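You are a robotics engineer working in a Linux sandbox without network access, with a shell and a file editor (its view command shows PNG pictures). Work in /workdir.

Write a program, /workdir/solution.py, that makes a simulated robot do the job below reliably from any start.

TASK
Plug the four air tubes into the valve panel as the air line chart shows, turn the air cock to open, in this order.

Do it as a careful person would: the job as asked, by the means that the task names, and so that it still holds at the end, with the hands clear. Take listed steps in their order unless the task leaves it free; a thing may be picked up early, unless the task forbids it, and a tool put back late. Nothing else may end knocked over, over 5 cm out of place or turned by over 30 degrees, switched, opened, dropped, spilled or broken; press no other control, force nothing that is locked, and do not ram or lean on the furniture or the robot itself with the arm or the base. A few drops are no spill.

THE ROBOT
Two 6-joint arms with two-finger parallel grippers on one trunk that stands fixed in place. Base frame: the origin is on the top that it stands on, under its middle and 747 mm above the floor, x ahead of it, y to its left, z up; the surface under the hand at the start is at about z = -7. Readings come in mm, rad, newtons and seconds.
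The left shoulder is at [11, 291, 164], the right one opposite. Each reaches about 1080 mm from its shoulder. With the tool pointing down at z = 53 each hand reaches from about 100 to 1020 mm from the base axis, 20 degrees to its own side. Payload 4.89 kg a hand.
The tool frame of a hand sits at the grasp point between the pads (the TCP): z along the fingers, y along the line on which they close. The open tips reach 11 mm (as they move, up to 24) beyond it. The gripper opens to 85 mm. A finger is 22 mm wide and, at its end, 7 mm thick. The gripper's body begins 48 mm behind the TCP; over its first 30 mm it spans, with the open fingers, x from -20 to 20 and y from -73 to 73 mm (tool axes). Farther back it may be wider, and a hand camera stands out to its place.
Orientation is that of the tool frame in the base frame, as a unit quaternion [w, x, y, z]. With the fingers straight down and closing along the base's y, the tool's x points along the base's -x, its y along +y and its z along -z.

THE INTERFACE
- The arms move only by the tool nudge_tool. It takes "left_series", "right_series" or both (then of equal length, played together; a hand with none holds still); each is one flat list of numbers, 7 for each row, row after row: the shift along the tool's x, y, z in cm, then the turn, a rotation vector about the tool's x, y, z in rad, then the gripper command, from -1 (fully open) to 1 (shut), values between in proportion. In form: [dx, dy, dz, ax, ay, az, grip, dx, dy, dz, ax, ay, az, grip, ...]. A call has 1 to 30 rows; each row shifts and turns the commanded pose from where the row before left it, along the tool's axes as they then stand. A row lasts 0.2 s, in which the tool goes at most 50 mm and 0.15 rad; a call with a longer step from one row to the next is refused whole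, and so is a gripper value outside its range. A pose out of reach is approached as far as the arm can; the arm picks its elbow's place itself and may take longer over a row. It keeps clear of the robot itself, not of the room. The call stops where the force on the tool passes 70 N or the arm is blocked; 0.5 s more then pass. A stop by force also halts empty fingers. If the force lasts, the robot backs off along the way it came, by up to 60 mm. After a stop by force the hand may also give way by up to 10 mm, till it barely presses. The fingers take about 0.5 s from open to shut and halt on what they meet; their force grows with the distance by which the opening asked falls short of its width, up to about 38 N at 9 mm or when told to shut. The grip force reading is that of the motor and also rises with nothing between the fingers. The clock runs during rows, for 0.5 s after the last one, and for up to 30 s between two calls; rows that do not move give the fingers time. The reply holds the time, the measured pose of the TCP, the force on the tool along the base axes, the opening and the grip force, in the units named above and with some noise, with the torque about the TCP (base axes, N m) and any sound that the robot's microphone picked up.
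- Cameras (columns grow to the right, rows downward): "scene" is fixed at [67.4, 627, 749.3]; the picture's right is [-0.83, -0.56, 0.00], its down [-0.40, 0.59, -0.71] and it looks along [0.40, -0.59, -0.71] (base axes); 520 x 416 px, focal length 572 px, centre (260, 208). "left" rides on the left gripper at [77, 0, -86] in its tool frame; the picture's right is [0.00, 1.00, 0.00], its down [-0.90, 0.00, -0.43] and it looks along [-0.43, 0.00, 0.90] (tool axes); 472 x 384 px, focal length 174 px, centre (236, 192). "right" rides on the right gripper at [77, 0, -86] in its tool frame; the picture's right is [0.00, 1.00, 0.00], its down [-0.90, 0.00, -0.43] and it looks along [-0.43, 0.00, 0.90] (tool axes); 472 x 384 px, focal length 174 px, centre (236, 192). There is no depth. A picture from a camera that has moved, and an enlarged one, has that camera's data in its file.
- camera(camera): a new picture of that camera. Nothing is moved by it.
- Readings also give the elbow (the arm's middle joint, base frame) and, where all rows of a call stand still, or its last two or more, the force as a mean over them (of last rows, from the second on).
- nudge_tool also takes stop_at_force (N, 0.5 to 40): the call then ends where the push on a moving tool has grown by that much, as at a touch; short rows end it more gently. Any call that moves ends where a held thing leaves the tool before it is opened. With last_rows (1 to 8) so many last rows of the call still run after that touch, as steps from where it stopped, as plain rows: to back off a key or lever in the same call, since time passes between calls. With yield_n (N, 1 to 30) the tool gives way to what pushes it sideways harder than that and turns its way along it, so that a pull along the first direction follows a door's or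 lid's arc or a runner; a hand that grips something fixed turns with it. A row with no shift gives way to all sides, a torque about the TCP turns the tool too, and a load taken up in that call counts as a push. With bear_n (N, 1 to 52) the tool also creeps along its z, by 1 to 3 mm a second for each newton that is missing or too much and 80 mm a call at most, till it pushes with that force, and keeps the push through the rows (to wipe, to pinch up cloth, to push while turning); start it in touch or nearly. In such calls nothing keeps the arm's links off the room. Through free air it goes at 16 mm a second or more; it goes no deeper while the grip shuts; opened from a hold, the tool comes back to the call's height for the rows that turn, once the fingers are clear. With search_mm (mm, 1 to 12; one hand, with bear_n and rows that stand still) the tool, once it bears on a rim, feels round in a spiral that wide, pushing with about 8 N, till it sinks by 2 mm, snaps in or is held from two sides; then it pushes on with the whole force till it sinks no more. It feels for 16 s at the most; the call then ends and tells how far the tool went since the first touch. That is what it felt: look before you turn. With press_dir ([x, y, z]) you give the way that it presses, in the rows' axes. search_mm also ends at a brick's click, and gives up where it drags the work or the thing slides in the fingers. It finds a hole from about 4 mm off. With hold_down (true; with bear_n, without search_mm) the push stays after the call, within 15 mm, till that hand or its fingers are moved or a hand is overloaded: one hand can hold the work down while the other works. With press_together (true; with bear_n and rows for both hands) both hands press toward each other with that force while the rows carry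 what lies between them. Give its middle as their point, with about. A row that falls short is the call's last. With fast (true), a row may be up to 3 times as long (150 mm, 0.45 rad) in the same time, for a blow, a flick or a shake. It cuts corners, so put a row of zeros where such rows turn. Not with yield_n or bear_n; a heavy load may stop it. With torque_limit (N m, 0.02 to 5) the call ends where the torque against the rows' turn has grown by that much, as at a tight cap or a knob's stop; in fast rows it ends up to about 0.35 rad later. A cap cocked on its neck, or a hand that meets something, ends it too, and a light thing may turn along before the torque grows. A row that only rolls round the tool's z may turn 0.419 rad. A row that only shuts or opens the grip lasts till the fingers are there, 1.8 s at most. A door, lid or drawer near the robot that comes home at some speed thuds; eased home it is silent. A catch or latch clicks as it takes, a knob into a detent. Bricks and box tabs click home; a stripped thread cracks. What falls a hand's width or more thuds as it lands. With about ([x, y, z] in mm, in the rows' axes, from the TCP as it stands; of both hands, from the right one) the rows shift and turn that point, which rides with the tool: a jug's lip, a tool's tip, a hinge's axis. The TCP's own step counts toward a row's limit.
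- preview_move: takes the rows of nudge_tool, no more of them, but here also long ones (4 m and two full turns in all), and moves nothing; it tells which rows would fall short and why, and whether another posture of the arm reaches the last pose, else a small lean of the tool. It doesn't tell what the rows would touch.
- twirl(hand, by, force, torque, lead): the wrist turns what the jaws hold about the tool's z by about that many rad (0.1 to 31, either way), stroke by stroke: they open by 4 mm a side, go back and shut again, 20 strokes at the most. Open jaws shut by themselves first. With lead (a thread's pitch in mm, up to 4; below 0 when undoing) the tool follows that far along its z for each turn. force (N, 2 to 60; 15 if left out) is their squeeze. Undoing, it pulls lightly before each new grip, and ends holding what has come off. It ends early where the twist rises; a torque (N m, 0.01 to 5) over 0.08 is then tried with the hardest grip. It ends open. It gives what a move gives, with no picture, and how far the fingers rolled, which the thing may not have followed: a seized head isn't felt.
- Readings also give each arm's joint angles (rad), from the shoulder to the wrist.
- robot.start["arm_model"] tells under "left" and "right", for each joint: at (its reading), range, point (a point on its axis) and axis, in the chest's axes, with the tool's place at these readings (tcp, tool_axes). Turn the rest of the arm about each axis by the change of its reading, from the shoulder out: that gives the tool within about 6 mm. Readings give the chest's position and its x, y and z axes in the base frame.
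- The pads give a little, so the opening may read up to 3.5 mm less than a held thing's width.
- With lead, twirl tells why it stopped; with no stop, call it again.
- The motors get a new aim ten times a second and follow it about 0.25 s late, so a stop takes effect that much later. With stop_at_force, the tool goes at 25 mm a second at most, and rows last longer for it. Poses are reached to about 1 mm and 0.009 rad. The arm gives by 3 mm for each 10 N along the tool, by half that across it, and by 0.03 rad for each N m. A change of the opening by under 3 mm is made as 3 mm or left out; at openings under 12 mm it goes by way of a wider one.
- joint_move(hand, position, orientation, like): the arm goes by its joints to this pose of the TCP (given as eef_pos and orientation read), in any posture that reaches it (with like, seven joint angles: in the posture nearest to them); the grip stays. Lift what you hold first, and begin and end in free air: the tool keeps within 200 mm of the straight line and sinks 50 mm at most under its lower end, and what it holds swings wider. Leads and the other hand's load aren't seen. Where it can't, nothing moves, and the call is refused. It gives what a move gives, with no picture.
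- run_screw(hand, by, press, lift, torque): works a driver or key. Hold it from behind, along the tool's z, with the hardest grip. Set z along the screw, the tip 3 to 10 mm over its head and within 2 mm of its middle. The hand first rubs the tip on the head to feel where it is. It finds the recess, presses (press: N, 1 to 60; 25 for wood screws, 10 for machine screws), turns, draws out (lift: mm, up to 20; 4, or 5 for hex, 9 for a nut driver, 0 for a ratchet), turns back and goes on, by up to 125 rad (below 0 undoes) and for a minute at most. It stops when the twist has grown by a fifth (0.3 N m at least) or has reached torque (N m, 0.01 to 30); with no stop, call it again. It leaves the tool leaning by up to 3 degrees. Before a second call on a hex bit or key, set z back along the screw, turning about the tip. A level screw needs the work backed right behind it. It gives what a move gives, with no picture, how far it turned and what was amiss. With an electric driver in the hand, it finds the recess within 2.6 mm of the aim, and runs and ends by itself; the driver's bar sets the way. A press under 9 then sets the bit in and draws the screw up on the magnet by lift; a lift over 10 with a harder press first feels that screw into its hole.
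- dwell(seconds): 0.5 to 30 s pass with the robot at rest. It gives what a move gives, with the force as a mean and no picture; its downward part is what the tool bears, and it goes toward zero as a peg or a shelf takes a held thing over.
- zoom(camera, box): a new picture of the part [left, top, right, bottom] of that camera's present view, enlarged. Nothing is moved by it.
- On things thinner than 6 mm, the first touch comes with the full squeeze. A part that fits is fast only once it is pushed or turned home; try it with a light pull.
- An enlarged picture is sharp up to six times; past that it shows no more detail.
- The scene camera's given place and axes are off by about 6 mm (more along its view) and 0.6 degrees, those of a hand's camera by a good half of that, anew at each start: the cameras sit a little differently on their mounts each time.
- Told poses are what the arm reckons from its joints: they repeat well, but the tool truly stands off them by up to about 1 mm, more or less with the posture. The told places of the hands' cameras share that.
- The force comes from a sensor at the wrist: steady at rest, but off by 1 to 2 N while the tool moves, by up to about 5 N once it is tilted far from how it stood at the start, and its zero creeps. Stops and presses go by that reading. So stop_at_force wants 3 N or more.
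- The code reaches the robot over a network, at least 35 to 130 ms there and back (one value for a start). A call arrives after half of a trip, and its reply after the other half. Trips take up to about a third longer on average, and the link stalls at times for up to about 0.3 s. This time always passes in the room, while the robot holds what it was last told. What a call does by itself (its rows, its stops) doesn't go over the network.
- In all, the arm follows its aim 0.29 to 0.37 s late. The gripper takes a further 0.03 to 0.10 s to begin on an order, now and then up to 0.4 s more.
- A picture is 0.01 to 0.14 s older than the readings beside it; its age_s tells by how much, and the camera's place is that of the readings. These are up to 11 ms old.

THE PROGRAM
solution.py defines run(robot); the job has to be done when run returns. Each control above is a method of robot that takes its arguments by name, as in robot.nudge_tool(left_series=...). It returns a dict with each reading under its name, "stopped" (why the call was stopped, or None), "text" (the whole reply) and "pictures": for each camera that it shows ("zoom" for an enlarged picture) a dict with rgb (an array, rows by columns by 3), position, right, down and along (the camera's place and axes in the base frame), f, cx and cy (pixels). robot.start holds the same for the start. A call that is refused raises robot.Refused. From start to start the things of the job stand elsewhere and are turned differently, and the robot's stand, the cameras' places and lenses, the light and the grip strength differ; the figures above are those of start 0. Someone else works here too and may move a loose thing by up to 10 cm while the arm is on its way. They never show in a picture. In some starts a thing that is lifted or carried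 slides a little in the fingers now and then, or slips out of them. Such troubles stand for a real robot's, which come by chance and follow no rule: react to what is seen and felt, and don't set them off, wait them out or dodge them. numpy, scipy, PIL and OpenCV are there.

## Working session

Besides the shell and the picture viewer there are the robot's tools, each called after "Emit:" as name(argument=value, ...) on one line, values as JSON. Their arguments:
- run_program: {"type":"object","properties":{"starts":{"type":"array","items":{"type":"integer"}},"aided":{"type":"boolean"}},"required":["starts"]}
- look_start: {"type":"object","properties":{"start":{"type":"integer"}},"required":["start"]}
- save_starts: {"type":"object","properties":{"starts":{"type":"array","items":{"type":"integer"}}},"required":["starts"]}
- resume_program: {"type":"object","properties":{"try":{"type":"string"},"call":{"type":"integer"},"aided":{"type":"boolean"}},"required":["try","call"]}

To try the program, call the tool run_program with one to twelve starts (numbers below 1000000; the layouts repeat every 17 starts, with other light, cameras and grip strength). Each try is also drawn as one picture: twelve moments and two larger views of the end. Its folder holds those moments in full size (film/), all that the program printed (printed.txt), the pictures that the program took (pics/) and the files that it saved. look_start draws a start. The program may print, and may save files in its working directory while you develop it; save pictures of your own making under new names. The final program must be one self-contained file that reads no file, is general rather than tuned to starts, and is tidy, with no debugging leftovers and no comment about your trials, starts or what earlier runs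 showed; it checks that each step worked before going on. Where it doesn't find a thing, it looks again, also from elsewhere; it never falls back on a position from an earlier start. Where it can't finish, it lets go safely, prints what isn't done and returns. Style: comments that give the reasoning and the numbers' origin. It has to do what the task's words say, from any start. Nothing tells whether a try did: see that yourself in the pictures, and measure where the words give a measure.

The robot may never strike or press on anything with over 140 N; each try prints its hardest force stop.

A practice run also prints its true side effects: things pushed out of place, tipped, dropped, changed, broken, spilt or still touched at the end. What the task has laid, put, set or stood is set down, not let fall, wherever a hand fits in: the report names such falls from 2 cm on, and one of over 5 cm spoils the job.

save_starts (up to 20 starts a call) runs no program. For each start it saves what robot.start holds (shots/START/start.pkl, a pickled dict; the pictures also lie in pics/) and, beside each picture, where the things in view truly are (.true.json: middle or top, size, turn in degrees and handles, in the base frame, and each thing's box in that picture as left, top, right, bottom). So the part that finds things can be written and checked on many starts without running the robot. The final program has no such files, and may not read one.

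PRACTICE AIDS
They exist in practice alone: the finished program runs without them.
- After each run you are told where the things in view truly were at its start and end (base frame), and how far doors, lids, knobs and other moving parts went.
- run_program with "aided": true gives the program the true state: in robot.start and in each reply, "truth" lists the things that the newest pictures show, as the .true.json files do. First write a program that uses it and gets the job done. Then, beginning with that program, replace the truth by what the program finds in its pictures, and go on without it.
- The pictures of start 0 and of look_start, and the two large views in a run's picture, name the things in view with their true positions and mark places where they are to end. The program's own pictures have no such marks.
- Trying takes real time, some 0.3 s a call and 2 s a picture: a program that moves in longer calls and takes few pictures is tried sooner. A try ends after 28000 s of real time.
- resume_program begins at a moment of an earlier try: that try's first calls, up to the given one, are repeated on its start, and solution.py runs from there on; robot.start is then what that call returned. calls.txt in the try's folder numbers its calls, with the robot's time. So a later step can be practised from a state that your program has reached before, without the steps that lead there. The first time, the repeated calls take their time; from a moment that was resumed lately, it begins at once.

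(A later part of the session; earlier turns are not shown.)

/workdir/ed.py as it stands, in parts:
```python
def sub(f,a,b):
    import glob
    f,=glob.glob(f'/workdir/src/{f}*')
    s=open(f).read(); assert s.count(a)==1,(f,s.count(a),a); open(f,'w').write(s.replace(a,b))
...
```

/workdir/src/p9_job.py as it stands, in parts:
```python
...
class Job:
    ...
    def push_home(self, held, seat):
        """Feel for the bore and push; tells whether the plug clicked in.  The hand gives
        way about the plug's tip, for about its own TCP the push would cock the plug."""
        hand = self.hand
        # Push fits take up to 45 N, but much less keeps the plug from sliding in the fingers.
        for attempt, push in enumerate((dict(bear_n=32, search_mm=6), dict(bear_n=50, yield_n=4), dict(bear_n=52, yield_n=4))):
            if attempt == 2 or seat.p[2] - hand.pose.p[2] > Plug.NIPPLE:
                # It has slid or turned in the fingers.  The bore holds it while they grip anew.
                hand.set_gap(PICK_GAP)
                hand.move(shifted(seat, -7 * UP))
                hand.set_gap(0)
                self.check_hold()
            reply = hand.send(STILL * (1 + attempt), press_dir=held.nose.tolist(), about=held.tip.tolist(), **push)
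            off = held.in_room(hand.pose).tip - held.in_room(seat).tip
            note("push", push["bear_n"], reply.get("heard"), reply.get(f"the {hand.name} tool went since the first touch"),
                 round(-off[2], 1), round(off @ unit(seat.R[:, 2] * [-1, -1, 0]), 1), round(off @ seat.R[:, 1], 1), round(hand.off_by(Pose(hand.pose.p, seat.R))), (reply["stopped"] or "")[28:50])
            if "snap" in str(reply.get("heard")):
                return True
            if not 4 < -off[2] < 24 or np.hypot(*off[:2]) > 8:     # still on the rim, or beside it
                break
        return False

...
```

```bash
cd /workdir && python - <<'E'
from ed import *
sub('p9','''        # Push fits take up to 45 N, but much less keeps the plug from sliding in the fingers.
        for attempt, push in enumerate((dict(bear_n=32, search_mm=6), dict(bear_n=50, yield_n=4), dict(bear_n=52, yield_n=4))):
''','''        # Push fits take up to 45 N, but much less keeps the plug from sliding in the fingers.
        # The search can leave a side load that wedges the nipple, so the harder pushes yield to that.
        pushes = dict(bear_n=32, search_mm=6), dict(bear_n=50, yield_n=3), dict(bear_n=52, yield_n=3)
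        for attempt, push in enumerate(pushes):
''')
E
cat src/p1_body.py src/p3_panel.py src/p4_chart.py
```

```text
"""Plug the four air tubes into the valve panel as the chart shows, then open the air cock.

The plugs lie flat and the ports face up.  So each plug is gripped with the fingers
at 45 degrees to its axis: the hand leans 45 degrees one way to pick it up and 45
degrees the other way to push it in, and never has to lie level near the table.
One arm works at a time, the other waits at its side.

Lengths are in mm, angles in degrees, forces in N, unless a name or comment says otherwise.
"""
import itertools
from collections import namedtuple

import cv2
import numpy as np
from scipy import ndimage
from scipy.optimize import least_squares
from scipy.spatial import cKDTree
from scipy.spatial.distance import cdist
from scipy.spatial.transform import Rotation

UP = np.array([0.0, 0.0, 1.0])


class Setback(Exception):
    """A step did not work; the caller looks again and has another go."""


# --------------------------------------------------------------------------- geometry

# p: the TCP; R: the tool's axes as columns.  Both may be stacks of many poses.
Pose = namedtuple("Pose", "p R")
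FINGERS_DOWN = np.diag([-1.0, 1.0, -1.0])


def unit(v):
    v = np.asarray(v, float)
    return v / np.linalg.norm(v, axis=-1, keepdims=True)


def wrap(angle):
    return (angle + 180.0) % 360.0 - 180.0


def bearing(v):
    return np.degrees(np.arctan2(v[..., 1], v[..., 0]))


def level(angle):
    """The level unit vector with this bearing."""
    a = np.radians(angle)
    return np.stack([np.cos(a), np.sin(a), np.zeros_like(a)], -1)


def turn(axis, angle):
    return Rotation.from_rotvec(unit(axis) * np.radians(angle)).as_matrix()


def attitude(yaw, pitch=0.0, roll=0.0):
    """Tool axes.  At yaw 0 the camera is on the robot's side of the hand; a positive
    pitch swings the fingers to the camera's side, which puts the camera on top."""
    angles = np.stack(np.broadcast_arrays(yaw, roll, pitch), -1)
    return Rotation.from_euler("ZXY", angles, degrees=True).as_matrix() @ FINGERS_DOWN


def shifted(pose, offset):
    return Pose(pose.p + offset, pose.R)


def stacked(poses):
    return Pose(np.array([q.p for q in poses]), np.array([q.R for q in poses]))


def box_distance(points, low, high):
    """Signed distance from points to an axis-parallel box."""
    d = np.maximum(low - points, points - high)
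    return np.linalg.norm(np.maximum(d, 0), axis=-1) + np.minimum(d.max(-1), 0)


def segment_distance(points, a, b):
    t = np.clip(((points - a) * (b - a)).sum(-1) / ((b - a) ** 2).sum(-1), 0, 1)
    return np.linalg.norm(points - a - t[..., None] * (b - a), axis=-1)


# --------------------------------------------------------------------------- the arm

# Link lengths and offsets, as robot.start["arm_model"] gives them.
UPPER_ARM, FOREARM, WRIST_ASIDE, WRIST_LINK, WRIST_TO_TCP = 425.0, 392.0, 134.0, 100.0, 242.0
CAMERA_AT = np.array([77.0, 0.0, -86.0])
CAMERA_AXES = np.array([[0, 1, 0], [-0.9028, 0, -0.43], [-0.43, 0, 0.9028]])  # right, down, along
FULL_GAP = 85.0
PAD_HALF_WIDTH, PAD_THICKNESS = 11.0, 7.0


def tip_reach(gap):
    """How far the fingertips stand beyond the TCP: 24 shut, 11 open, on an arc between."""
    return 24.0 - 13.0 * (gap / FULL_GAP) ** 3


def hand_balls(gap):
    """Balls (x, y, z, radius; tool frame) that cover the gripper and its camera."""
    tip, half = tip_reach(gap), gap / 2
    balls = [(0, 0, -72, 36), (0, 0, -100, 41), (0, 0, -130, 42), (77, 0, -86, 26), (52, 0, -104, 22)]
    for s in (-1, 1):
        balls += [(x, s * (half + 3.5), tip - z, 4) for x in (-7, 0, 7) for z in (4, 12)]
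        balls += [(0, s * (half + 6), tip - 24, 12), (0, s * (half + 11), tip - 42, 14),
                  (0, s * (0.7 * half + 24), tip - 62, 18), (0, s * (0.3 * half + 40), -62, 20)]
    return np.array(balls, float)


class Arm:
    """Kinematics of one arm in its usual posture (elbow up), for stacks of poses."""

    ELBOW, WRIST, HAND = 7, 14, 22

    def __init__(self, name, start):
        self.name = name
        self.side = 1.0 if name == "left" else -1.0
        model = start["arm_model"][name]
        self.base = np.array(start["chest position"]) + model["point"][0]
        self.limits = np.delete(np.degrees(model["range"]), 2, axis=0)  # the third joint is a dummy

    def solve(self, pose):
        """Joint angles (nan out of reach) and the joints' places."""
        x, z = pose.R[..., 0], pose.R[..., 2]
        wrist = pose.p - WRIST_TO_TCP * z
        out = wrist - self.base
        with np.errstate(invalid="ignore"):
            heading = bearing(out) + self.side * np.degrees(
                np.arcsin(WRIST_ASIDE / np.hypot(out[..., 0], out[..., 1])))
            ahead, across = level(heading), level(heading + 90)
            link = unit(np.cross(z, across))
            knuckle = wrist - WRIST_LINK * link
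            r, h = ((knuckle - self.base) * ahead).sum(-1), knuckle[..., 2] - self.base[2]
            bend = np.arccos((r * r + h * h - UPPER_ARM ** 2 - FOREARM ** 2) / (2 * UPPER_ARM * FOREARM))
        lift = np.arctan2(r, h) - np.arctan2(FOREARM * np.sin(bend), UPPER_ARM + FOREARM * np.cos(bend))
        joints = np.degrees(np.stack([
            -self.side * np.radians(heading), lift, bend,
            lift + bend - np.arctan2(-link[..., 2], (link * ahead).sum(-1)),
            np.arccos(np.clip(-self.side * (z * across).sum(-1), -1, 1)),
            self.side * np.arctan2((np.cross(link, x) * z).sum(-1), -(link * x).sum(-1))], -1))
        inward = -self.side * across
        elbow = self.base + UPPER_ARM * (np.sin(lift)[..., None] * ahead + np.cos(lift)[..., None] * UP)
        places = dict(shoulder=self.base + 138 * inward, upper_end=elbow + 138 * inward, elbow=elbow,
                      fore_end=knuckle - WRIST_ASIDE * inward, knuckle=knuckle, wrist=wrist,
                      inward=inward, link=link, z=z, heading=heading)
        return joints, places

    def slack(self, joints):
        """Degrees to the nearest joint limit; negative beyond it or out of reach."""
        room = np.minimum(joints - self.limits[:, 0], self.limits[:, 1] - joints).min(-1)
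        return np.nan_to_num(room, nan=-90.0)

    def balls(self, pose, gap):
        """Joint angles, the joints' places, and the centres and radii of balls that cover
        the arm from the shoulder out; ELBOW, WRIST and HAND are the first balls of these parts."""
        joints, at = self.solve(pose)
        links = [(at["shoulder"] + t / 6 * (at["upper_end"] - at["shoulder"]), 58 if t else 80) for t in range(7)]
        links += [(at["elbow"] + t * (at["fore_end"] - at["elbow"]), 50) for t in np.linspace(0, 0.85, 7)]
        links += [(at["fore_end"] + d * at["inward"], 48) for d in (-12, 55)]
        links += [(at["knuckle"] + d * at[way], 45) for d, way in ((12, "inward"), (-18, "link"), (50, "link"))]
        links += [(at["wrist"] + d * at["z"], 45) for d in (-20, 30, 75)]
        hand = hand_balls(gap)
        centres = np.concatenate([np.stack([centre for centre, _ in links], -2),
                                  pose.p[..., None, :] + hand[:, :3] @ np.swapaxes(pose.R, -1, -2)], -2)
        return joints, at, centres, np.concatenate([[radius for _, radius in links], hand[:, 3]])

    def angles(self, pose):
        """Yaw, pitch and roll, the yaw unwrapped so that the last joint never crosses its stop."""
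        yaw, roll, pitch = Rotation.from_matrix(pose.R @ FINGERS_DOWN).as_euler("ZXY", degrees=True).T
        joints, at = self.solve(pose)
        near = np.nan_to_num(self.side * joints[..., 5] + at["heading"])
        return np.array([near + wrap(yaw - near), pitch, roll])

    def between(self, a, b, step=40.0, twist=7.5):
        """Poses from a (left out) to b, straight in place and angles, one for each row."""
        start, end = self.angles(a), self.angles(b)
        change, roll = end - start, np.radians(max(abs(start[2]), abs(end[2])))
        # In a rolled hand, yaw and pitch partly add up.
        turned = np.sqrt(change @ change + 2 * abs(change[0] * change[1]) * np.sin(roll))
        n = max(np.linalg.norm(b.p - a.p) / step, turned / twist, 1)
        t = np.linspace(0, 1, int(np.ceil(n)) + 1)[1:, None]
        return Pose(a.p + t * (b.p - a.p), attitude(*(start + t * (end - start)).T))


# --------------------------------------------------------------------------- finding the walls and the panel

def ramp(x, zero, one):
    return np.clip((x - zero) / (one - zero), 0, 1)


def hue_and_saturation(rgb):
    hsv = cv2.cvtColor(cv2.GaussianBlur(rgb.astype(np.float32) / 255, (0, 0), 0.6), cv2.COLOR_RGB2HSV)
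    return hsv[..., 0], hsv[..., 1], hsv[..., 2]


def find_walls(picture, table):
    """The bench stands in a corner, and the walls' blue band begins where its top ends.  Gives
    (outward normal, distance from the trunk) of the wall ahead and of the one beside, if seen."""
    rgb = cv2.GaussianBlur(picture.rgb.astype(np.float32), (0, 0), 1.0) + 10
    warmth = np.where(picture.unhidden(), np.log(rgb[..., 0] / rgb[..., 2]), np.nan).astype(np.float32)
    step, best = 4.0, (150.0, [])       # so many mm of each wall's foot must show
    for yaw in np.arange(-45, 45.1, 0.5):
        walls, lengths = [], []
        for outward, nearest in ((level(yaw), 500), (level(yaw - 90), 380)):
            grid = level_grid((nearest + 300) * outward + table * UP, 300, 900, step, turn(UP, bearing(outward)))[:, ::3]
            seen = picture.sample(warmth, grid, np.nan)
            # The step has to last for 30 mm on both sides, which the hose's edge does not.
            rows = np.lib.stride_tricks.sliding_window_view(seen, 17, axis=0)
            fall = np.nan_to_num(rows[..., [0, 4, 7]].min(-1) - rows[..., [9, 12, 16]].max(-1))
            length = 3 * step * ramp(fall, 0.05, 0.3).sum(1)
            walls.append((outward, nearest + step * (length.argmax() + 8)))
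            lengths.append(length.max())
        if np.sqrt(np.prod(lengths)) > best[0]:
            best = (np.sqrt(np.prod(lengths)), walls)
    return best[1]


def plate_orange(rgb):
    hue, saturation, value = hue_and_saturation(rgb)
    return ramp(np.abs(wrap(hue - 15)), 18, 12) * ramp(saturation, 0.5, 0.62) * ramp(value, 0.12, 0.2)


def find_plate(picture, table):
    """The panel, to some mm, by matching its orange plate with the grey parts left out."""
    step, z = 3.0, table + 6
    orange = (2 * plate_orange(picture.rgb) - 0.6) * picture.unhidden()
    grid = level_grid(np.array([picture.at[0], picture.at[1], z]), 420, 600, step)
    seen = picture.sample(orange.astype(np.float32), grid)
    around = level_grid(np.zeros(3), 270, 390, step)
    best = (0.0, None)
    for yaw in np.arange(-45, 45.1, 1.5):   # its labels face the robot
        q = around @ turn(UP, yaw)
        inside = [box_distance(q[..., :2], *np.array(b, float)[:, :2])
                  for b in (Panel.PLATE, Panel.BLOCK, *Panel.CYLINDERS)]
        model = np.where((inside[0] < 0) & (np.min(inside[1:], 0) > 0), 1.0, -1.0 * (inside[0] < 15))
        match = cv2.matchTemplate(seen, model.astype(np.float32), cv2.TM_CCORR) / np.abs(model).sum()
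        i, j = np.unravel_index(match.argmax(), match.shape)
        if match[i, j] > best[0]:
            best = (match[i, j], Panel(grid[i, j] - around[0, 0] + (Panel.MOUTH_HEIGHT - 6) * UP, yaw))
    return best[1] if best[0] > 0.3 else None


def find_ring(picture, near, reach, scale):
    """The pixel at the middle of the port's bright rim within `reach` mm of `near`, or None."""
    step, radius = 0.25, Panel.RING_RADIUS * scale
    grid = level_grid(near, reach + 8, reach + 8, step)
    # In the logarithm of brightness the rim stands out as much in shade as in light.
    patch = picture.sample(np.log(picture.rgb.astype(np.float32).mean(2) + 25), grid, np.nan)
    angles = np.linspace(0, 2 * np.pi, 24, endpoint=False)
    spokes = np.stack([np.cos(angles), np.sin(angles)], -1) / step
    n = int(8 / step)

    def around(r):
        return np.array([patch[n + i:len(patch) - n + i, n + j:len(patch) - n + j]
                         for i, j in np.round(r * spokes).astype(int)])

    rim = around(radius)
    # The collet outside the rim is always dark; the bore inside may catch the light.
    ridge = np.minimum(rim - around(radius + 1.5), rim - around(radius - 1.3) + 0.1)
    score = np.nan_to_num(np.sort(np.nan_to_num(ridge, nan=-1), 0)[3:12].mean(0))
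    if score.max() < 0.12:
        return None
    middle = np.array(np.unravel_index(score.argmax(), score.shape), float) + n
    radii = radius + np.linspace(-0.9, 0.9, 19)
    for _ in range(3):
        profile = ndimage.map_coordinates(np.nan_to_num(patch), (middle + radii[:, None, None] * spokes).T, order=1)
        weight = np.maximum(profile - 0.5 * (profile.max(1) + profile[:, [0, -1]].max(1))[:, None], 0) + 1e-6
        off = (weight * radii).sum(1) / weight.sum(1)
        middle += 2 * ((off - off.mean())[:, None] * spokes).mean(0)
    return picture.project(grid[0, 0] + step * np.array([*middle, 0]))


def fit_panel(panel, sightings, hands):
    """Fit the panel, each of its ports and both cameras' mounts to rings seen from many
    sides, as (picture, port name, pixel).  Gives the panel and the misses in mm."""
    sigma = np.array([3.5] * 3 + [0.35] * 3)    # how far a camera is said to sit off its mount

    def unpack(x):
        return Panel(x[:3], x[3], x[4] / 100, x[17:].reshape(-1, 2)), x[5:17].reshape(2, 6)

    def misses(x):
        trial, mounts = unpack(x)
        for picture in {s[0] for s in sightings}:
            picture.remount(mounts[hands.index(picture.hand)])
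        return np.array([(picture.project(trial.ports[name]) - pixel)
                         * np.linalg.norm(trial.ports[name] - picture.at) / picture.f
                         for picture, name, pixel in sightings])

    def residuals(x):
        # Told poses are good to about 0.4 mm; the height is held loosely until two views fix it;
        # the ports keep to their rows but may be spaced otherwise along them.
        return np.concatenate([misses(x).ravel() / 0.4, (x[5:17].reshape(2, 6) / sigma).ravel(),
                               [(x[2] - panel.origin[2]) / 10, (x[4] - 100) / 6],
                               (x[17:].reshape(-1, 2) / [1.0, 3.0]).ravel()])

    start = np.concatenate([panel.origin, [panel.yaw, 100 * panel.scale], *(h.mount for h in hands), np.zeros(16)])
    x = least_squares(residuals, start, loss="soft_l1", f_scale=2.0).x
    fitted, mounts = unpack(x)
    for hand, mount in zip(hands, mounts):
        hand.mount = mount
    return fitted, np.linalg.norm(misses(x), axis=1)


# --------------------------------------------------------------------------- reading the chart

# Hue and its tolerance, and the saturation at which a pixel counts half.  The table's own colour
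# is warm, with a saturation of up to 0.4: red and yellow must exceed that, blue and green need not.
COLOURS = {"blue": (218, 24, 0.3), "yellow": (43, 17, 0.57), "red": (2, 18, 0.53), "green": (138, 32, 0.27)}


def colour_maps(picture):
    """For each of the tubes' colours, how clearly each pixel has it (0 to 1)."""
    plain = hue, saturation, value = hue_and_saturation(picture.rgb)
    # Blurred into the warm table, green turns olive.  It keeps its hue once the table is made grey.
    table = picture.rgb[(hue < 80) & (saturation < 0.45) & (value > 0.2)]
    tint = np.median(table, 0) if len(table) > 500 else np.ones(3)
    balanced, maps = hue_and_saturation(picture.rgb * (tint.min() / tint)), {}
    for colour, (middle, within, pale) in COLOURS.items():
        hue, saturation, _ = balanced if colour == "green" else plain
        maps[colour] = (ramp(value, 0.07, 0.13) * ramp(np.abs(wrap(hue - middle)), within + 4, within - 4)
                        * ramp(saturation, pale - 0.07, pale + 0.07)).astype(np.float32)
    return maps


def peaks(image, least, size):
    """Indices of the local maxima that reach `least`, the highest first."""
    found = np.argwhere((image >= least) & (image == ndimage.maximum_filter(image, size)))
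    return found[np.argsort(-image[tuple(found.T)])]


def read_chart(picture, room):
    """The chart and its wiring, {colour: (port, port)}, or None.

    It draws the ports as a row of eight dots in the panel's own order, each in the colour of
    its tube.  Any two dots are tried as the row's ends, which fixes the card's place and size."""
    names = list(Panel.PORTS)
    along, up = np.array([0.403, 0.247, 0.111, 0.037, -0.037, -0.111, -0.247, -0.403]), 0.449
    size = 4.0 * picture.f / 420   # a quarter of a dot, in pixels
    free, maps = picture.unhidden(), colour_maps(picture)
    dots = [cv2.GaussianBlur(m * free, (0, 0), size) - cv2.GaussianBlur(m * free, (0, 0), 3 * size)
            for m in maps.values()]
    pixels = peaks(np.max(dots, 0), 0.25, int(4 * size) | 1)[:60, ::-1]
    dots = np.stack([ndimage.maximum_filter(d, 3) for d in dots], -1)
    feet, height = picture.on_level(pixels, room.table), picture.at[2] - room.table
    best = (0.25, None)
    for i, j in itertools.permutations(range(len(pixels)), 2):
        span = np.linalg.norm(feet[i] - feet[j])
        width = span / (2 * along[0] + up * Chart.HEIGHT * span / height)
        yaw = bearing(feet[i] - feet[j]) - 90
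        if not 330 < width < 520 or abs(wrap(yaw - room.panel.yaw)) > 50:
            continue
        middle = picture.on_level(pixels[[i, j]], room.table + up * Chart.HEIGHT * width).mean(0)
        chart = Chart(middle - up * width * (Chart.RIDGE * level(yaw) + Chart.HEIGHT * UP), yaw, width)
        seen = picture.sample(dots, chart.on_face(along, up))
        wiring = {colour: tuple(n for n, s in zip(names, seen) if s.argmax() == k)
                  for k, colour in enumerate(COLOURS)}
        # Each tube joins a valve (a digit) to a cylinder (a letter).
        if seen.max(1).min() > best[0] and all(sorted(map(str.isdigit, w)) == [False, True] for w in wiring.values()):
            best = (seen.max(1).min(), (chart, wiring))
            legend = chart.on_face(*np.meshgrid(np.linspace(-0.48, 0.48, 100), np.linspace(0.08, 0.3, 16)))
            chart.marks = {colour: legend[ndimage.binary_erosion(picture.sample(m, legend) > 0.5)]
                           for colour, m in maps.items()}
    return best[1]


def chart_in_place(chart, pictures):
    """Whether the patches of its legend, or all but one, still show where they were."""
    seen = [[len(chart.marks[colour]) and picture.sample(m, chart.marks[colour]).mean()
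             for colour, m in colour_maps(picture).items()] for picture in pictures]
    return np.sum(np.max(seen, 0) > 0.4) >= len(COLOURS) - 1
```

```bash
cd /workdir && cat src/p5_plug.py src/p6_sight.py src/p7_cock.py
```

```text
# --------------------------------------------------------------------------- plugs

PICK_GAP = 18.5     # 2.5 mm to spare on each side of a plug, and narrow between other tubes
FREE_GAP = 21.0     # enough to let go of a plug, and clear of the next port's
PAD_CORNER = np.array([-PAD_HALF_WIDTH, 0, tip_reach(13)])     # the lowest, as the hand leans to pick
SLANTS = (45, 37, 53, 30, 22)   # of the hand from the upright, over a plug that lies flat


def lowest_fingertip(pose):
    corners = list(itertools.product((-PAD_HALF_WIDTH, PAD_HALF_WIDTH),
                                     np.array([-1, 1]) * (PICK_GAP / 2 + PAD_THICKNESS), [PAD_CORNER[2]]))
    return pose.p[2] + np.min(corners @ pose.R[2])


class Plug(namedtuple("Plug", "colour centre nose")):
    """A plug: the middle of its coloured body, and the way its metal nipple points."""

    RADIUS, HALF, NIPPLE = 6.65, 11.2, 12.0
    # Points of its coloured outline, as (along the axis, aside, toward the rim's bulge): the body's
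    # sides and front rim, then the collar behind it (radius 5, to -16) and the tube (radius 3).
    OUTLINE = np.array([(along, side * aside, out) for side in (-1, 1) for along, aside, out in (
        (-8, 6.65, 0), (-4, 6.65, 0), (0, 6.65, 0), (3, 6.65, 0), (6, 6.65, 0), (9, 6.65, 0),
        (11.2, 5.2, 4.1), (11.2, 4.0, 5.3), (11.2, 2.5, 6.2), (11.2, 0.8, 6.6),
        (-10.5, 5.9, -3.1), (-14, 5, 0), (-15.9, 4.1, -2.9), (-20, 3, 0), (-24, 3, 0), (-28, 3, 0), (-32, 3, 0))])

    @property
    def tip(self):
        return self.centre + (self.HALF + self.NIPPLE) * self.nose

    @property
    def tilt(self):
        return np.degrees(np.arcsin(-self.nose[2]))

    def grips(self, floor, slants=SLANTS):
        """Tool poses that hold it, the best first, and how much too high the floor keeps each.
        A pad's corner reaches just past the plug's underside, and so far behind its middle
        that the fingers end 3 mm short of the port's collet."""
        poses, raised = [], []
        for spin, slant in itertools.product((0, 20, -20, 40, -40, 65, -65), slants):
            R = turn(self.nose, spin) @ attitude(bearing(self.nose) + 180, slant - self.tilt)
            back = np.interp(slant, (22, 30, 37, 45, 53), (12.4, 11, 8.6, 4.5, 1.5))
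            p = self.centre - back * self.nose + 6.5 * np.cross(self.nose, R[:, 1]) - R @ PAD_CORNER
            sunk = max(floor + 0.7 - lowest_fingertip(Pose(p, R)), 0)
            # Only a plug that stands up off the floor can be taken from aside.
            if spin == 0 or sunk < 1:
                poses.append(Pose(p + sunk * UP, R))
                raised.append(sunk)
        return stacked(poses), np.array(raised)

    def way_out(self, R):
        """The way by which fingers with these axes come and go: the steepest that passes
        the plug on both sides, unless that runs along the tube."""
        up = unit(UP - R[..., 2, 1, None] * R[..., 1])
        return np.where((up + R[..., 2]) @ self.nose[:, None] > 0, up, -R[..., 2])

    def in_tool(self, pose):
        return Plug(self.colour, (self.centre - pose.p) @ pose.R, self.nose @ pose.R)

    def in_room(self, pose):
        return Plug(self.colour, pose.p + pose.R @ self.centre, pose.R @ self.nose)

    def moved(self, grip, place):
        """The pose that takes the plug, held with this grip, to that place by a level turn."""
        about = turn(UP, bearing(place.nose) - bearing(self.nose))
        return Pose(place.centre + (grip.p - self.centre) @ about.T, about @ grip.R)

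    def carried(self, tip, yaw, tilt=90.0):
        """For a plug given in the tool's frame: the pose that has its tip at this point, nose down by `tilt`."""
        R = attitude(yaw, np.degrees(np.arctan2(self.nose[2], self.nose[0])) - tilt)
        return Pose(tip - R @ self.tip, R)


# --------------------------------------------------------------------------- finding plugs

class Sight:
    """What one picture shows of the tubes: for each colour, how deep each pixel lies inside it."""

    def __init__(self, picture, room):
        self.picture, self.room = picture, room
        # The chart's drawing and the seated plugs have the tubes' colours too, the cock and its pipe two of them.
        free = picture.unhidden() & ~picture.shade(
            [room.chart.on_face([-0.5, 0.5, 0.5, -0.5], [0.09, 0.09, 1, 1])]
            + [room.panel.ports[port] + list(itertools.product((-8, 8), (-8, 8), (0, 28))) for port in room.seated])
        self.clear = dict.fromkeys(COLOURS, free)
        self.clear["red"] = self.clear["yellow"] = free & ~picture.shade(room.panel.solids(Panel.SUPPLY, 1.5))
        self.maps = {colour: m * self.clear[colour] for colour, m in colour_maps(picture).items()}
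        # The plate's orange lies between red and yellow, 5 to 13 degrees of hue from red.
        hue, plate = wrap(hue_and_saturation(picture.rgb)[0]), picture.shade(room.panel.solids([Panel.PLATE, *Panel.FITTINGS], 1.5))
        if plate.any():
            hue -= np.median(np.append(hue[plate & (plate_orange(picture.rgb) > 0.5)], 15))
            self.maps["red"][plate] *= ramp(hue[plate], -3, -5.5)
            self.maps["yellow"][plate] *= ramp(hue[plate], 12, 18)
        self.outlines, self.others = {}, {}
        self.mm = (picture.at[2] - room.table) / max(-picture.axes[2, 2], 0.5) / picture.f    # a pixel, on the table

    def outline(self, colour):
        """Two layers: the signed distance (pixels) into the colour, and 1 where an edge of it would show."""
        if colour not in self.outlines:
            fine = cv2.resize(self.maps[colour], None, fx=2, fy=2, interpolation=cv2.INTER_LINEAR) > 0.5
            # Highlights leave streaks without colour, some 2 mm wide.
            size = int(5 / self.mm) | 1
            fine = cv2.morphologyEx(fine.astype(np.uint8), cv2.MORPH_CLOSE,
                                    cv2.getStructuringElement(cv2.MORPH_ELLIPSE, (size, size)))
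            holes, _ = ndimage.label(fine == 0)
            fine[(np.bincount(holes.ravel()) < 20 * size ** 2)[holes]] = 1
            inside, outside = (cv2.distanceTransform(m, cv2.DIST_L2, cv2.DIST_MASK_PRECISE) for m in (fine, 1 - fine))
            depth = cv2.resize(np.clip(inside - outside, -200, 200) / 2, None, fx=0.5, fy=0.5,
                               interpolation=cv2.INTER_AREA)
            others = np.max([m for name, m in self.maps.items() if name != colour], 0) > 0.5
            known = ndimage.binary_erosion(self.clear[colour] & ~others, iterations=2)
            self.outlines[colour] = np.dstack([depth, known]).astype(np.float32)
        return self.outlines[colour]

    def lumps(self, colour):
        """Pixels amid patches of the colour as thick as a plug.  A tube is half as thick."""
        depth = self.outline(colour)[..., 0] * self.mm
        found = peaks(cv2.GaussianBlur(np.maximum(depth, 0), (0, 0), 3 / self.mm), 2.7, int(16 / self.mm) | 1)
        return [at[::-1] for at in found if 4.2 < depth[tuple(at)] < 12][:8]

    def lying_across(self, colour):
        """The colours that fill a break in this colour's tube: those tubes lie on top of it."""
        labels, _ = ndimage.label(self.maps[colour] > 0.5, np.ones((3, 3)))
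        areas = np.bincount(labels.ravel())[1:] * self.mm ** 2
        pieces = [np.argwhere(labels == k + 1) for k in np.argsort(-areas)[:6] if areas[k] > 50]
        across = set()
        for a, b in itertools.combinations(pieces, 2):
            apart, nearest = cKDTree(a).query(b)
            if apart.min() * self.mm < 60:
                line = np.linspace(a[nearest[apart.argmin()]], b[apart.argmin()], 12)[2:-2].round().astype(int)
                across |= {other for other, m in self.maps.items()
                           if other != colour and m[tuple(line.T)].mean() > 0.4}
        return across

    def clutter(self, points, colour):
        """1 where another tube or something black (the hose) shows at these points; nan where they are hidden."""
        if colour not in self.others:
            brightness = cv2.GaussianBlur(self.picture.rgb.max(2).astype(np.float32), (0, 0), 2 / self.mm)
            things = np.max([m for name, m in self.maps.items() if name != colour]
                            + [ramp(brightness / np.median(brightness), 0.36, 0.28)], 0)
            self.others[colour] = np.where(self.clear["blue"], things, np.nan).astype(np.float32)
        return self.picture.sample(self.others[colour], points, np.nan)

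    def filled(self, plug):
        """The part of the plug's body that shows its colour.  The plug may be a stack of many."""
        centre, nose = plug.centre[..., None, :], plug.nose[..., None, :]
        across = unit(np.cross(nose, centre - self.picture.at))
        along, aside = np.array(list(itertools.product((-8, -4, 0, 4, 8), (-4.5, 0, 4.5)))).T[..., None]
        depth = self.picture.sample(self.outline(plug.colour), centre + along * nose + aside * across)[..., 0]
        return (depth > 0).mean(-1)

    def misfit(self, plug):
        """For points on the plug's outline: how far (mm) they lie inside its colour, and their weights.
        The plug may be a stack of many."""
        centre, nose = plug.centre[..., None, :], plug.nose[..., None, :]
        view = centre - self.picture.at
        across = unit(np.cross(nose, view))
        facing = (unit(view) * nose).sum(-1, keepdims=True)
        # An end's rim is on the outline with the half that appears to bulge away from the body.
        bulge = np.cross(across, nose) * -np.sign(facing)
        along, aside, out = Plug.OUTLINE.T[..., None]
        depth, known = np.moveaxis(self.picture.sample(
            self.outline(plug.colour), centre + along * nose + aside * across + out * bulge), -1, 0)
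        # Where the plug faces the camera, its nipple hides the middle of the front rim.
        behind_nipple = (facing < -0.15) & (along > 0) & (np.abs(aside) < 3.6)
        # Seen at a slant, the body covers the first of what is behind it.
        covered = (aside ** 2 < 25.5) & (along < 0) & (
            (-Plug.HALF - along) * np.sqrt(1 - facing ** 2) < (Plug.RADIUS - np.abs(aside) / 2 + out) * np.abs(facing))
        pixels = self.picture.project(centre + across) - self.picture.project(centre)
        return depth / np.linalg.norm(pixels, axis=-1), known * ~(behind_nipple | covered)[..., 0]


def fit_plug(guess, sights, any_way=True):
    """The plug whose outline best fits these sights, starting from a guess; and how well it fits (0 to 1)."""
    lowest = sights[0].room.table + Plug.RADIUS

    def match(plug):
        good = shown = 0
        for sight in sights:
            depth, weight = sight.misfit(plug)
            # Blur and shade make an outline look up to a pixel thicker or thinner all round.
            thicker = (weight * np.clip(depth, -3, 3)).sum(-1, keepdims=True) / (weight.sum(-1, keepdims=True) + 1)
            good += (weight * ramp(np.abs(depth - np.clip(thicker, -sight.mm, sight.mm)), 2.6, 0.7)).sum(-1)
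            shown += weight.sum(-1)
        # What is hidden counts neither way, but half an outline is too little to go by.  Seen
        # end on, a plug is a mere disc that fits any lump, so a steep one must fit better.
        part = good / np.maximum(shown, len(Plug.OUTLINE))
        return part * np.max([sight.filled(plug) for sight in sights], 0) - 0.12 * plug.nose[..., 2] ** 2

    def unpack(x):
        return Plug(guess.colour, x[:3], unit(x[3:6]))

    def refine(start):
        weights = [sight.misfit(start)[1] for sight in sights]

        def residuals(x):
            # x[6]: how much thicker it looks than it is.  Short of a second view, it lies on the table.
            plug = unpack(x)
            return np.concatenate([w * (sight.misfit(plug)[0] - x[6]) for sight, w in zip(sights, weights)] + [[
                10 * (np.linalg.norm(x[3:6]) - 1), 2 * x[6], 0.03 * (x[2] - lowest), 0.5 * x[5]]])

        steps = np.diag([0.4] * 3 + [0.03] * 3 + [0.2])     # wide enough to ride over the pixels' steps
        return unpack(least_squares(
            residuals, [*start.centre, *start.nose, 0.0],
            lambda x: np.column_stack([(residuals(x + d) - residuals(x - d)) / (2 * d.sum()) for d in steps]),
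            loss="cauchy", f_scale=1.0, x_scale=steps.diagonal(), max_nfev=15).x)

    starts = [guess]
    if any_way:
        noses = np.array([np.cos(tilt) * level(way) - np.sin(tilt) * UP for tilt in np.radians([0, 25, 50, 75, -25])
                          for way in np.arange(0, 360, 15.0)])
        tries = Plug(guess.colour, np.concatenate([guess.centre + s * noses for s in (-3, 0, 3)]), np.tile(noses, (3, 1)))
        score = match(tries)
        if score.max() < 0.35:
            return guess, 0.0
        best = {*np.argsort(-score)[:2], np.argmax(score * (tries.nose[:, 2] == 0))}
        starts = [Plug(guess.colour, tries.centre[i], tries.nose[i]) for i in best]
    best = refine(max(map(refine, starts), key=match))
    # The depth is the least certain, and the plug cannot lie in the table.
    view = np.mean([sight.picture.at for sight in sights if sight.filled(best) > 0.5] or [sights[-1].picture.at], 0) - best.centre
    return best._replace(centre=best.centre + view / view[2] * max(lowest - best.centre[2], 0)), float(match(best))


def find_plugs(sights, colour):
    """All plugs of this colour that the sights show, with how well each fits, the best first."""
    table = sights[0].room.table
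    rays = [(sight.picture.at, sight.picture.ray(pixel)) for sight in sights for pixel in sight.lumps(colour)]
    places = []
    for (a, u), (b, v) in itertools.combinations(rays, 2):
        if np.linalg.norm(a - b) > 30 and u @ v < 0.995:
            s, t = np.linalg.lstsq(np.column_stack([u, -v]), b - a, rcond=None)[0]
            if np.linalg.norm(a + s * u - b - t * v) < 8 and -5 < a[2] + s * u[2] - table < 200:
                places.append((a + s * u + b + t * v) / 2)
    places += [a + u * (table + Plug.RADIUS - a[2]) / u[2] for a, u in rays]
    found = []
    for place in places:
        if all(np.linalg.norm(place - plug.centre) > 10 for plug, _ in found):
            plug, fit = fit_plug(Plug(colour, place, UP), sights)
            if fit > 0.74 and plug.centre[2] > table:
                found.append((plug, fit))
    found.sort(key=lambda f: -f[1])
    return [(plug, fit) for i, (plug, fit) in enumerate(found)
            if all(np.linalg.norm(plug.centre - better.centre) > 20 for better, _ in found[:i])]


def crowding(plug, sights):
    """How much of the table under the fingertips is taken by other things (0 to 1), right and left of the plug."""
    table = sights[0].room.table
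    ahead = level(bearing(plug.nose))
    sides = np.array([level_grid(np.array([*plug.centre[:2], table + 4]) - 4 * ahead + side * 12 * np.cross(UP, ahead),
                                 6, 5, 1.0, turn(UP, bearing(ahead))) for side in (-1, 1)])
    # What is low shows there from every side; what hangs above it does not.
    seen = np.fmin.reduce([sight.clutter(sides, plug.colour).mean((1, 2)) for sight in sights])
    # The fingers stay over the tubes if the plug is raised by as much as they are thick.
    raised = ramp(plug.centre[2] - table - Plug.RADIUS, 5, 9)
    return np.nan_to_num(seen) * (1 - 0.8 * raised)


def bend(plug, sights):
    """By how many degrees a lying tube turns left, a finger's length after it has left this plug."""
    turns, back = np.arange(-90, 91, 3.0), bearing(-plug.nose)
    knee = np.array([*plug.centre[:2], sights[0].room.table + 5]) + 45 * level(back)
    rays = knee + np.arange(40, 90, 2.0)[:, None] * level(back + turns)[:, None]
    shown = np.max([sight.picture.sample(sight.maps[plug.colour], rays).mean(1) for sight in sights], 0)
    return turns[shown.argmax()] if shown.max() > 0.4 else 0.0


def caught_at(colour, sights):
    """The corner of the chart (1: left, -1: right) that stands on this tube, or 0.  Such a tube
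    runs up to the front edge and shows again behind the side edge, but not in front of the corner."""
    chart = sights[0].room.chart

    def shows(centre, half_deep, half_wide):
        points = level_grid(centre, half_deep, half_wide, 1.0, chart.axes)
        return any(sight.picture.sample(sight.maps[colour], points).sum() > 30 for sight in sights)    # mm2

    for side in (1, -1):
        corner, out, back = chart.on_face(side / 2, 0) + 3 * UP, chart.outward(side), chart.axes[:, 0]
        if (shows(corner - 50 * out - 7 * back, 12, 42) and shows(corner + 45 * out + 65 * back, 55, 45)
                and not shows(corner + 3 * out - 22 * back, 25, 7)):
            return side
    return 0


def litter(plug, sights):
    """How much of the table within 25 mm of where a plug is to lie is taken by other things (0 to 1)."""
    around = level_grid(np.array([*plug.centre[:2], sights[0].room.table + 3]), 25, 25, 2.0)
    return np.nan_to_num(np.fmin.reduce([sight.clutter(around, plug.colour) for sight in sights])).mean()


# --------------------------------------------------------------------------- finding the air cock

def find_cock(picture, panel):
    """From a picture taken right above it: the cock's axis, at the lever's height, and the
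    lever's angle (0 is shut, across the pipe; 90 is open).  None if they don't show."""
    step = 0.4
    grid = level_grid(panel.place(Panel.COCK) + 5 * UP, 22, 22, step)
    hue, saturation, _ = hue_and_saturation(picture.rgb)
    # The head of the axis is a grey disc, 14 across, amid brass and orange.
    grey = ramp(picture.sample(saturation, grid, 1.0), 0.6, 0.4).astype(np.float32)
    radius = np.linalg.norm(level_grid(np.zeros(3), 10, 10, step), axis=-1)
    disc, around = radius < 6.5, (radius > 7.5) & (radius < 10)
    match = cv2.matchTemplate(grey, (disc / disc.sum() - around / around.sum()).astype(np.float32), cv2.TM_CCORR)
    if match.max() < 0.4:
        return None
    head = grid[tuple(np.add(np.unravel_index(match.argmax(), match.shape), len(radius) // 2))]
    # The red sleeve differs little from the plate, but does so along both of its straight edges.
    angles = np.arange(-15, 105.1, 0.5)
    way, across = level(panel.yaw + 180 + angles)[:, None], level(panel.yaw + 270 + angles)[:, None]
    middle = head + way * np.linspace(*Panel.LEVER, 24)[:, None]
    rgb = cv2.GaussianBlur(picture.rgb.astype(np.float32), (0, 0), 1.0)
    red = (ramp(np.abs(wrap(hue - 6)), 22, 14) * ramp(saturation, 0.42, 0.55)).astype(np.float32)
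    edges = []
    for side in (-1, 1):
        inner, outer = (picture.sample(rgb, middle + side * aside * across) for aside in (3.3, 6.2))
        contrast = np.linalg.norm(inner - outer, axis=-1) / np.linalg.norm(inner + outer + 1, axis=-1)
        edges.append(np.minimum(contrast, 0.08) * picture.sample(red, middle + side * 2.5 * across))
    score = ndimage.uniform_filter1d(np.minimum(*edges).mean(1), 5)
    if score.max() < 0.035:
        return None
    best = score > 0.9 * score.max()
    return head - 5 * UP, float(np.median(angles[best]))
```

```bash
cd /workdir && cat src/p8_plan.py; cat src/dev_aid.py; cat rep.py
```

```text
# --------------------------------------------------------------------------- choosing the next move

# Bearings in the panel's frame, seen from a port:
SWINGS = np.arange(-65, 66, 10.0)   # of the leaning hand that pushes a plug in
ASIDES = np.array([-75.0, -65, -55, 55, 65, 75])    # from that, of the way a tube is tipped to lay it out
FALLS = (83, 93, 100, 122)          # from that too, of the way it then falls (the gripper's body pushes it round),
BENDS = (-15, 0, 10, 20)            # if it is bent by so much against that tipping
LANDINGS = np.arange(-90, 91, 7.5)  # at which its free end may rest,
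SPAN, DROOP = 295.0, 0.6            # this far from the port, and nose down with this slope

# A move takes a plug to a port, or else to a place where it lies better.  Merits are points, 0 at best.
Move = namedtuple("Move", "merit hand plug grip port swing lay place", defaults=[None] * 5)


def comfort(spare):
    """The merit of having this much room to spare."""
    return np.where(spare > 0, np.minimum(spare, 8) - 8, -np.inf)


class Planner:
    """Weighs the ways of taking a plug to a port."""

    def __init__(self, room, hands, wiring):
        self.room, self.hands, self.wiring = room, hands, wiring
        self.sights = []    # the latest of the table
        self.misses = []    # moves that came to nothing
        self.regrets = []   # ports from which a tube's free end fell badly
        self.spans = dict.fromkeys(COLOURS, SPAN)   # how far each tube has been seen to reach
        self.known = {}     # what has been worked out since those

    def free_ports(self, colour):
        return [port for port in self.wiring[colour] if port not in self.room.seated]

    def anchor(self, colour):
        """The port that already holds one end of this tube, or None."""
        return next((port for port in self.wiring[colour] if port in self.room.seated), None)

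    def begun(self):
        """The colours of the tubes with one end in."""
        return [colour for colour in COLOURS if len(self.free_ports(colour)) == 1]

    def seat(self, held, port, swing):
        """The pose that sets a held plug on the port's mouth, and the one from which it comes.
        The hand is on the chart's side, where no other tube stands in its way."""
        panel = self.room.panel
        seat = held.carried(panel.ports[port], panel.yaw + 180 + swing)
        return seat, shifted(seat, 30 * UP + 80 * level(panel.yaw + swing))

    def lay(self, held, port, swing, lay):
        """Two poses near the port, the plug tipped toward the lay.  In the first the tube hangs clear
        of the table (it reaches 260 down and 170 aside); on the way down to the second its free end
        is laid out.  The hand is already turned to its swing, for turning it later would sweep the tube round."""
        panel = self.room.panel
        swing, lay = np.broadcast_arrays(swing, lay)
        R = turn(level(panel.yaw + lay + 90), 32) @ self.seat(held, port, swing)[0].R
        at = (panel.ports[port] + 110 * level(panel.yaw + lay)) * [1, 1, 0] - R @ held.tip
        return [Pose(at + (self.room.table + z) * UP, R) for z in (310, 110)]

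    def landed(self, colour, port, landing):
        """The free end at rest.  A tube sags toward the panel, so the nose points down and more
        ahead; not so if it lies along the panel, or has been bent so that it stretches out flat."""
        panel, span = self.room.panel, self.spans[colour]
        sag = ramp(span, 335, 305)
        way = landing * (1 - 0.45 * sag * ramp(abs(landing), 78, 50))
        at = (panel.ports[port] + span * level(panel.yaw + landing)) * [1, 1, 0]
        return Plug(colour, at + (self.room.table + 7 + 7 * sag) * UP, unit(level(panel.yaw + way) - sag * DROOP * UP))

    def at_port(self, hand, held, port):
        """The merit and the hand's yaw for each of SWINGS."""
        key = hand.name, port, round(held.nose[2], 2)
            seats, starts = self.seat(held, port, SWINGS)
            spare = np.min([hand.clearance(q, FREE_GAP, True)
                            for q in (shifted(seats, -15 * UP), shifted(seats, 20 * UP), starts)], 0)
            self.known[key] = comfort(spare), hand.angles(seats)[0]
        merit, yaws = self.known[key]
        # Much of a swing meets the plug in the next port, and a little more, the arches beyond.
        free = np.full(len(SWINGS), np.inf)
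        for apart in (Panel.PORTS[other][1] - Panel.PORTS[port][1] for other in self.room.seated):
            free = np.where(SWINGS * apart > 0, np.minimum(free, 35 if abs(apart) < 50 else 45), free)
        swing = np.abs(SWINGS)
        return merit - 0.15 * np.maximum(swing - 35, 0) - 0.65 * np.maximum(swing - free, 0), yaws

    def lay_merits(self, hand, held, port):
        """The merit of each of ASIDES for each of SWINGS."""
        key = "lay", hand.name, port, round(held.nose[2], 2)
            swing, aside = (a.ravel() for a in np.meshgrid(SWINGS, ASIDES, indexing="ij"))
            poses = self.lay(held, port, swing, swing + aside)
            spare = np.min([hand.clearance(q, PICK_GAP, True) for q in poses], 0)
            turns = hand.angles(poses[1])[0] - np.repeat(self.at_port(hand, held, port)[1], len(ASIDES))
            merit = comfort(np.minimum(spare, 90 - np.abs(turns))) - 0.1 * np.abs(np.abs(aside) - 65)
            self.known[key] = merit.reshape(len(SWINGS), len(ASIDES))

    def prospects(self, colour, port):
        """For each of LANDINGS from this port, the merit of finishing the tube from thereabouts."""
        if port not in self.known:
            other, = set(self.wiring[colour]) - {port}
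            merits = []
            for landing in LANDINGS:
                plug = self.landed(colour, port, landing)
                room = min(self.room.chart.distance(plug.tip), self.room.panel.distance(plug.centre) - 15)
                merit = (max(self.best_move(hand, plug, other, False).merit for hand in self.hands)
                         + min(0, room - 20) - 60 * litter(plug, self.sights))
                # A plug that lies badly can be dragged away, unless it has slid to where no hand gets at it.
                slid = plug._replace(centre=plug.centre + min(room - 20, 20) * level(self.room.panel.yaw + landing))
                lost = all(self.best_shift(hand, slid, slid).merit == -np.inf for hand in self.hands)
                merits.append(max(merit, -50) - 60 * lost)
            # It lands within some 12 degrees of the aim.
            self.known[port] = ndimage.gaussian_filter1d(merits, 1.6, mode="constant", cval=-50)
        return self.known[port] - 12 * self.regrets.count(port)

    def grip_merits(self, hand, plug, grips):
        out = plug.way_out(grips.R)
        spare = np.min([hand.clearance(shifted(grips, d * out), PICK_GAP, True) for d in (0, 30, 60)], 0)
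        # The fingertips may touch the plate, but must find room between the things on it.
        _, _, centres, radii = hand.balls(grips, PICK_GAP)
        between = (self.room.panel.distance(centres, plate=False) - radii)[:, hand.HAND:].min(1)
        return comfort(np.minimum(spare, between + 2)) - np.sqrt(np.arange(len(spare)))

    def best_move(self, hand, plug, port, first_end):
        """The best way for this hand to take this plug to this port."""
        grips, raised = plug.grips(self.room.floor(plug.centre))
        grip_merits = self.grip_merits(hand, plug, grips) + comfort(5 * (3.5 - raised))
        best = Move(-np.inf, hand, plug)
        if first_end:
            # A tube that is tipped against much of a bend curls back onto the panel.
            against = np.sign(ASIDES) * bend(plug, self.sights)
            landings = SWINGS[:, None] + np.sign(ASIDES) * np.interp(against, BENDS, FALLS)
            outlook = (np.interp(landings, LANDINGS, self.prospects(plug.colour, port), -np.inf, -np.inf)
                       - 2 * np.clip(against - 8, 0, 30))
        for grip, merit, yaw in zip(map(Pose, *grips), grip_merits, hand.angles(grips)[0]):
            if merit <= best.merit:
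                continue
            held = plug.in_tool(grip)
            swing_merits, yaws = self.at_port(hand, held, port)
            if first_end:
                merits = self.lay_merits(hand, held, port) + outlook
            else:
                # Turning the long way round would wind the tube about the fingers,
                # and leaning toward its other port would put the hand under its arch.
                turns = np.abs(yaws[:, None] - yaw)
                outward = SWINGS[:, None] * (1 if port == self.wiring[plug.colour][0] else -1)
                merits = (comfort(np.minimum(175 - turns, outward + 30))
                          - 0.3 * np.maximum(turns - 110, 0) - 0.05 * np.abs(outward - 20))
            merits = merit + swing_merits[:, None] + merits
            i, j = np.unravel_index(merits.argmax(), merits.shape)
            if merits[i, j] > best.merit:
                lay = SWINGS[i] + ASIDES[j] if first_end else None
                best = Move(merits[i, j], hand, plug, grip, port, SWINGS[i], lay)
        return best

    def plug_ins(self, plug):
        """The best move of each hand to each of this plug's free ports."""
        ports, crowded = self.free_ports(plug.colour), 30 * crowding(plug, self.sights).sum()
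        moves = [self.best_move(hand, plug, port, len(ports) == 2) for hand in self.hands for port in ports]
        return [move._replace(merit=move.merit - crowded) for move in moves]

    def best_shift(self, hand, plug, place):
        """The best way for this hand to move this plug to a place.  Any grip will do for that."""
        (p, R), _ = plug.grips(self.room.floor(plug.centre), (15, 0, 30, -15, 45, -30))
        grips = Pose(np.concatenate([p, p]), np.concatenate([R, R * [-1, -1, 1]]))
        goals = plug.moved(grips, place)
        merits = (self.grip_merits(hand, plug, grips)
                  + comfort(np.min([hand.clearance(shifted(goals, z * UP), PICK_GAP, True) for z in (5, 60)], 0))
                  + comfort(185 - np.abs(hand.angles(goals)[0] - hand.angles(grips)[0])))
        best = merits.argmax()
        return Move(merits[best], hand, plug, Pose(grips.p[best], grips.R[best]), place=place)

    def open_places(self, colour):
        """Places for a plug whose tube is to lie on the open table, along the panel."""
        panel = self.room.panel
        return [Plug(colour, panel.place((x, 200 * side, Plug.RADIUS - Panel.MOUTH_HEIGHT)),
                     level(panel.yaw + 90 * side)) for x in (140, 180, 220) for side in (-1, 1)]

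    def shifts(self, plug):
        """Moves that bring an awkward plug round its tube's port, or else aside."""
        anchor = self.anchor(plug.colour)
        if anchor:
            places = [self.landed(plug.colour, anchor, landing) for landing in LANDINGS]
            merits = self.prospects(plug.colour, anchor)
        else:
            foot, way = np.array([*plug.centre[:2], self.room.table + Plug.RADIUS]), bearing(plug.nose)
            places = [Plug(plug.colour, foot + 250 * (level(way + a) - level(way)), level(way + a))
                      for a in (-50, -30, -15, 15, 30, 50)]
            places += [place for place in self.open_places(plug.colour) if place.nose @ plug.nose > 0]
            merits = [max(move.merit for move in self.plug_ins(place)) for place in places]
        cost, moves = 22 + 15 * crowding(plug, self.sights).sum(), []
        for (place, merit), hand in itertools.product(zip(places, merits), self.hands):
            distance = np.linalg.norm(place.centre - plug.centre)
            if merit > min(-30, max(merits) - 10) and distance > 50:
                move = self.best_shift(hand, plug, place)
                moves.append(move._replace(merit=move.merit + merit - cost - 0.02 * distance))
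        return moves

    def fresh_start(self, port):
        """A move from a free place, well away from the arches, to this port: to be played backward."""
        self.regrets.append(port)
        moves = [self.best_move(hand, place, port, False)
                 for hand in self.hands for place in self.open_places(self.room.seated[port])]
        return max(moves, key=lambda move: (move.merit - 60 * litter(move.plug, self.sights)
                                            + 0.15 * self.room.panel.local(move.plug.centre)[0]))

    def again(self, move, plug):
        """The same move for the plug as it has been seen from close by."""
        if move.place:
            return self.best_shift(move.hand, plug, move.place)
        return self.best_move(move.hand, plug, move.port, move.lay is not None)

    def doubt(self, move):
        """Points against a move that is like one that has failed."""
        return sum((35 if miss.hand is move.hand else 20) * (1 if bool(miss.port) == bool(move.port) else 0.3)
                   for miss in self.misses if np.linalg.norm(miss.plug.centre - move.plug.centre) < 12)

    def in_the_open(self, plug):
        """False for a plug up on the valves or among the arches: fingers would find no room there."""
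        hemmed = min(self.room.panel.distance(plug.centre, plate=False), self.room.arch_distance(plug.centre)) < 20
        return plug.centre[2] < self.room.table + 28 or not hemmed

    def next_move(self, plugs, sights):
        """The best way to go on, or None."""
        self.sights, self.known = sights, {}
        loose = {colour for colour in COLOURS if not self.anchor(colour)}
        # A loose tube that lies on top would be carried along.
        order = {colour: -45 * len(loose & set().union(*(s.lying_across(colour) for s in sights)))
                 for colour in COLOURS}
        best = (-np.inf, None)
        for plug in filter(self.in_the_open, plugs):
            if plug.colour not in loose:
                span = plug.centre - self.room.panel.ports[self.anchor(plug.colour)]
                self.spans[plug.colour] = np.clip(np.hypot(*span[:2]), SPAN, 335)
            moves = self.plug_ins(plug)
            if max(move.merit - self.doubt(move) for move in moves) < -22:
                moves += self.shifts(plug)
            for move in moves:
                merit = move.merit - self.doubt(move) + order[plug.colour]
                best = max(best, (merit, move), key=lambda option: option[0])
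        return best[1]
_run=run
def run(robot):
    global ROBOT
    robot=ROBOT=Logged(robot)
    try: _run(robot)
    finally: robot.save()
import sys,glob,re
# rep.py prefix [full]
for d in sorted(glob.glob(f'runs/{sys.argv[1]}*'),key=lambda d:int(d.split('start')[-1])):
    try: L=open(d+'/notes.txt').read().split('\n')
    except: print(d,'no notes'); continue
    print('==',d,' '.join(''.join([w[2][0],w[4][0].upper(),w[5]])+f'({w[3]})' for w in map(str.split,L) if len(w)>5 and w[1]=='next'))
    for i,l in enumerate(L):
        w=l.split()
        if len(w)<2: continue
        odd=(w[1] in('SETBACK','GAVE','angle','NOTE') or (w[1]=='push' and (w[3]!='snap' or w[2]!='32')) or (w[1]=='descent' and w[2]=='True' and float(w[4])>1)
             or (w[1]=='close' and (float(w[2])<.85 or ('err' in w and float(w[w.index('err')+1])>2.5)))
             or (w[1]=='hover' and len(w)>9 and (max(abs(float(w[k])) for k in(4,6,8))>2.2 or int(w[10])>5)))
        if odd or len(sys.argv)>2: print('   ',l[:170])
```

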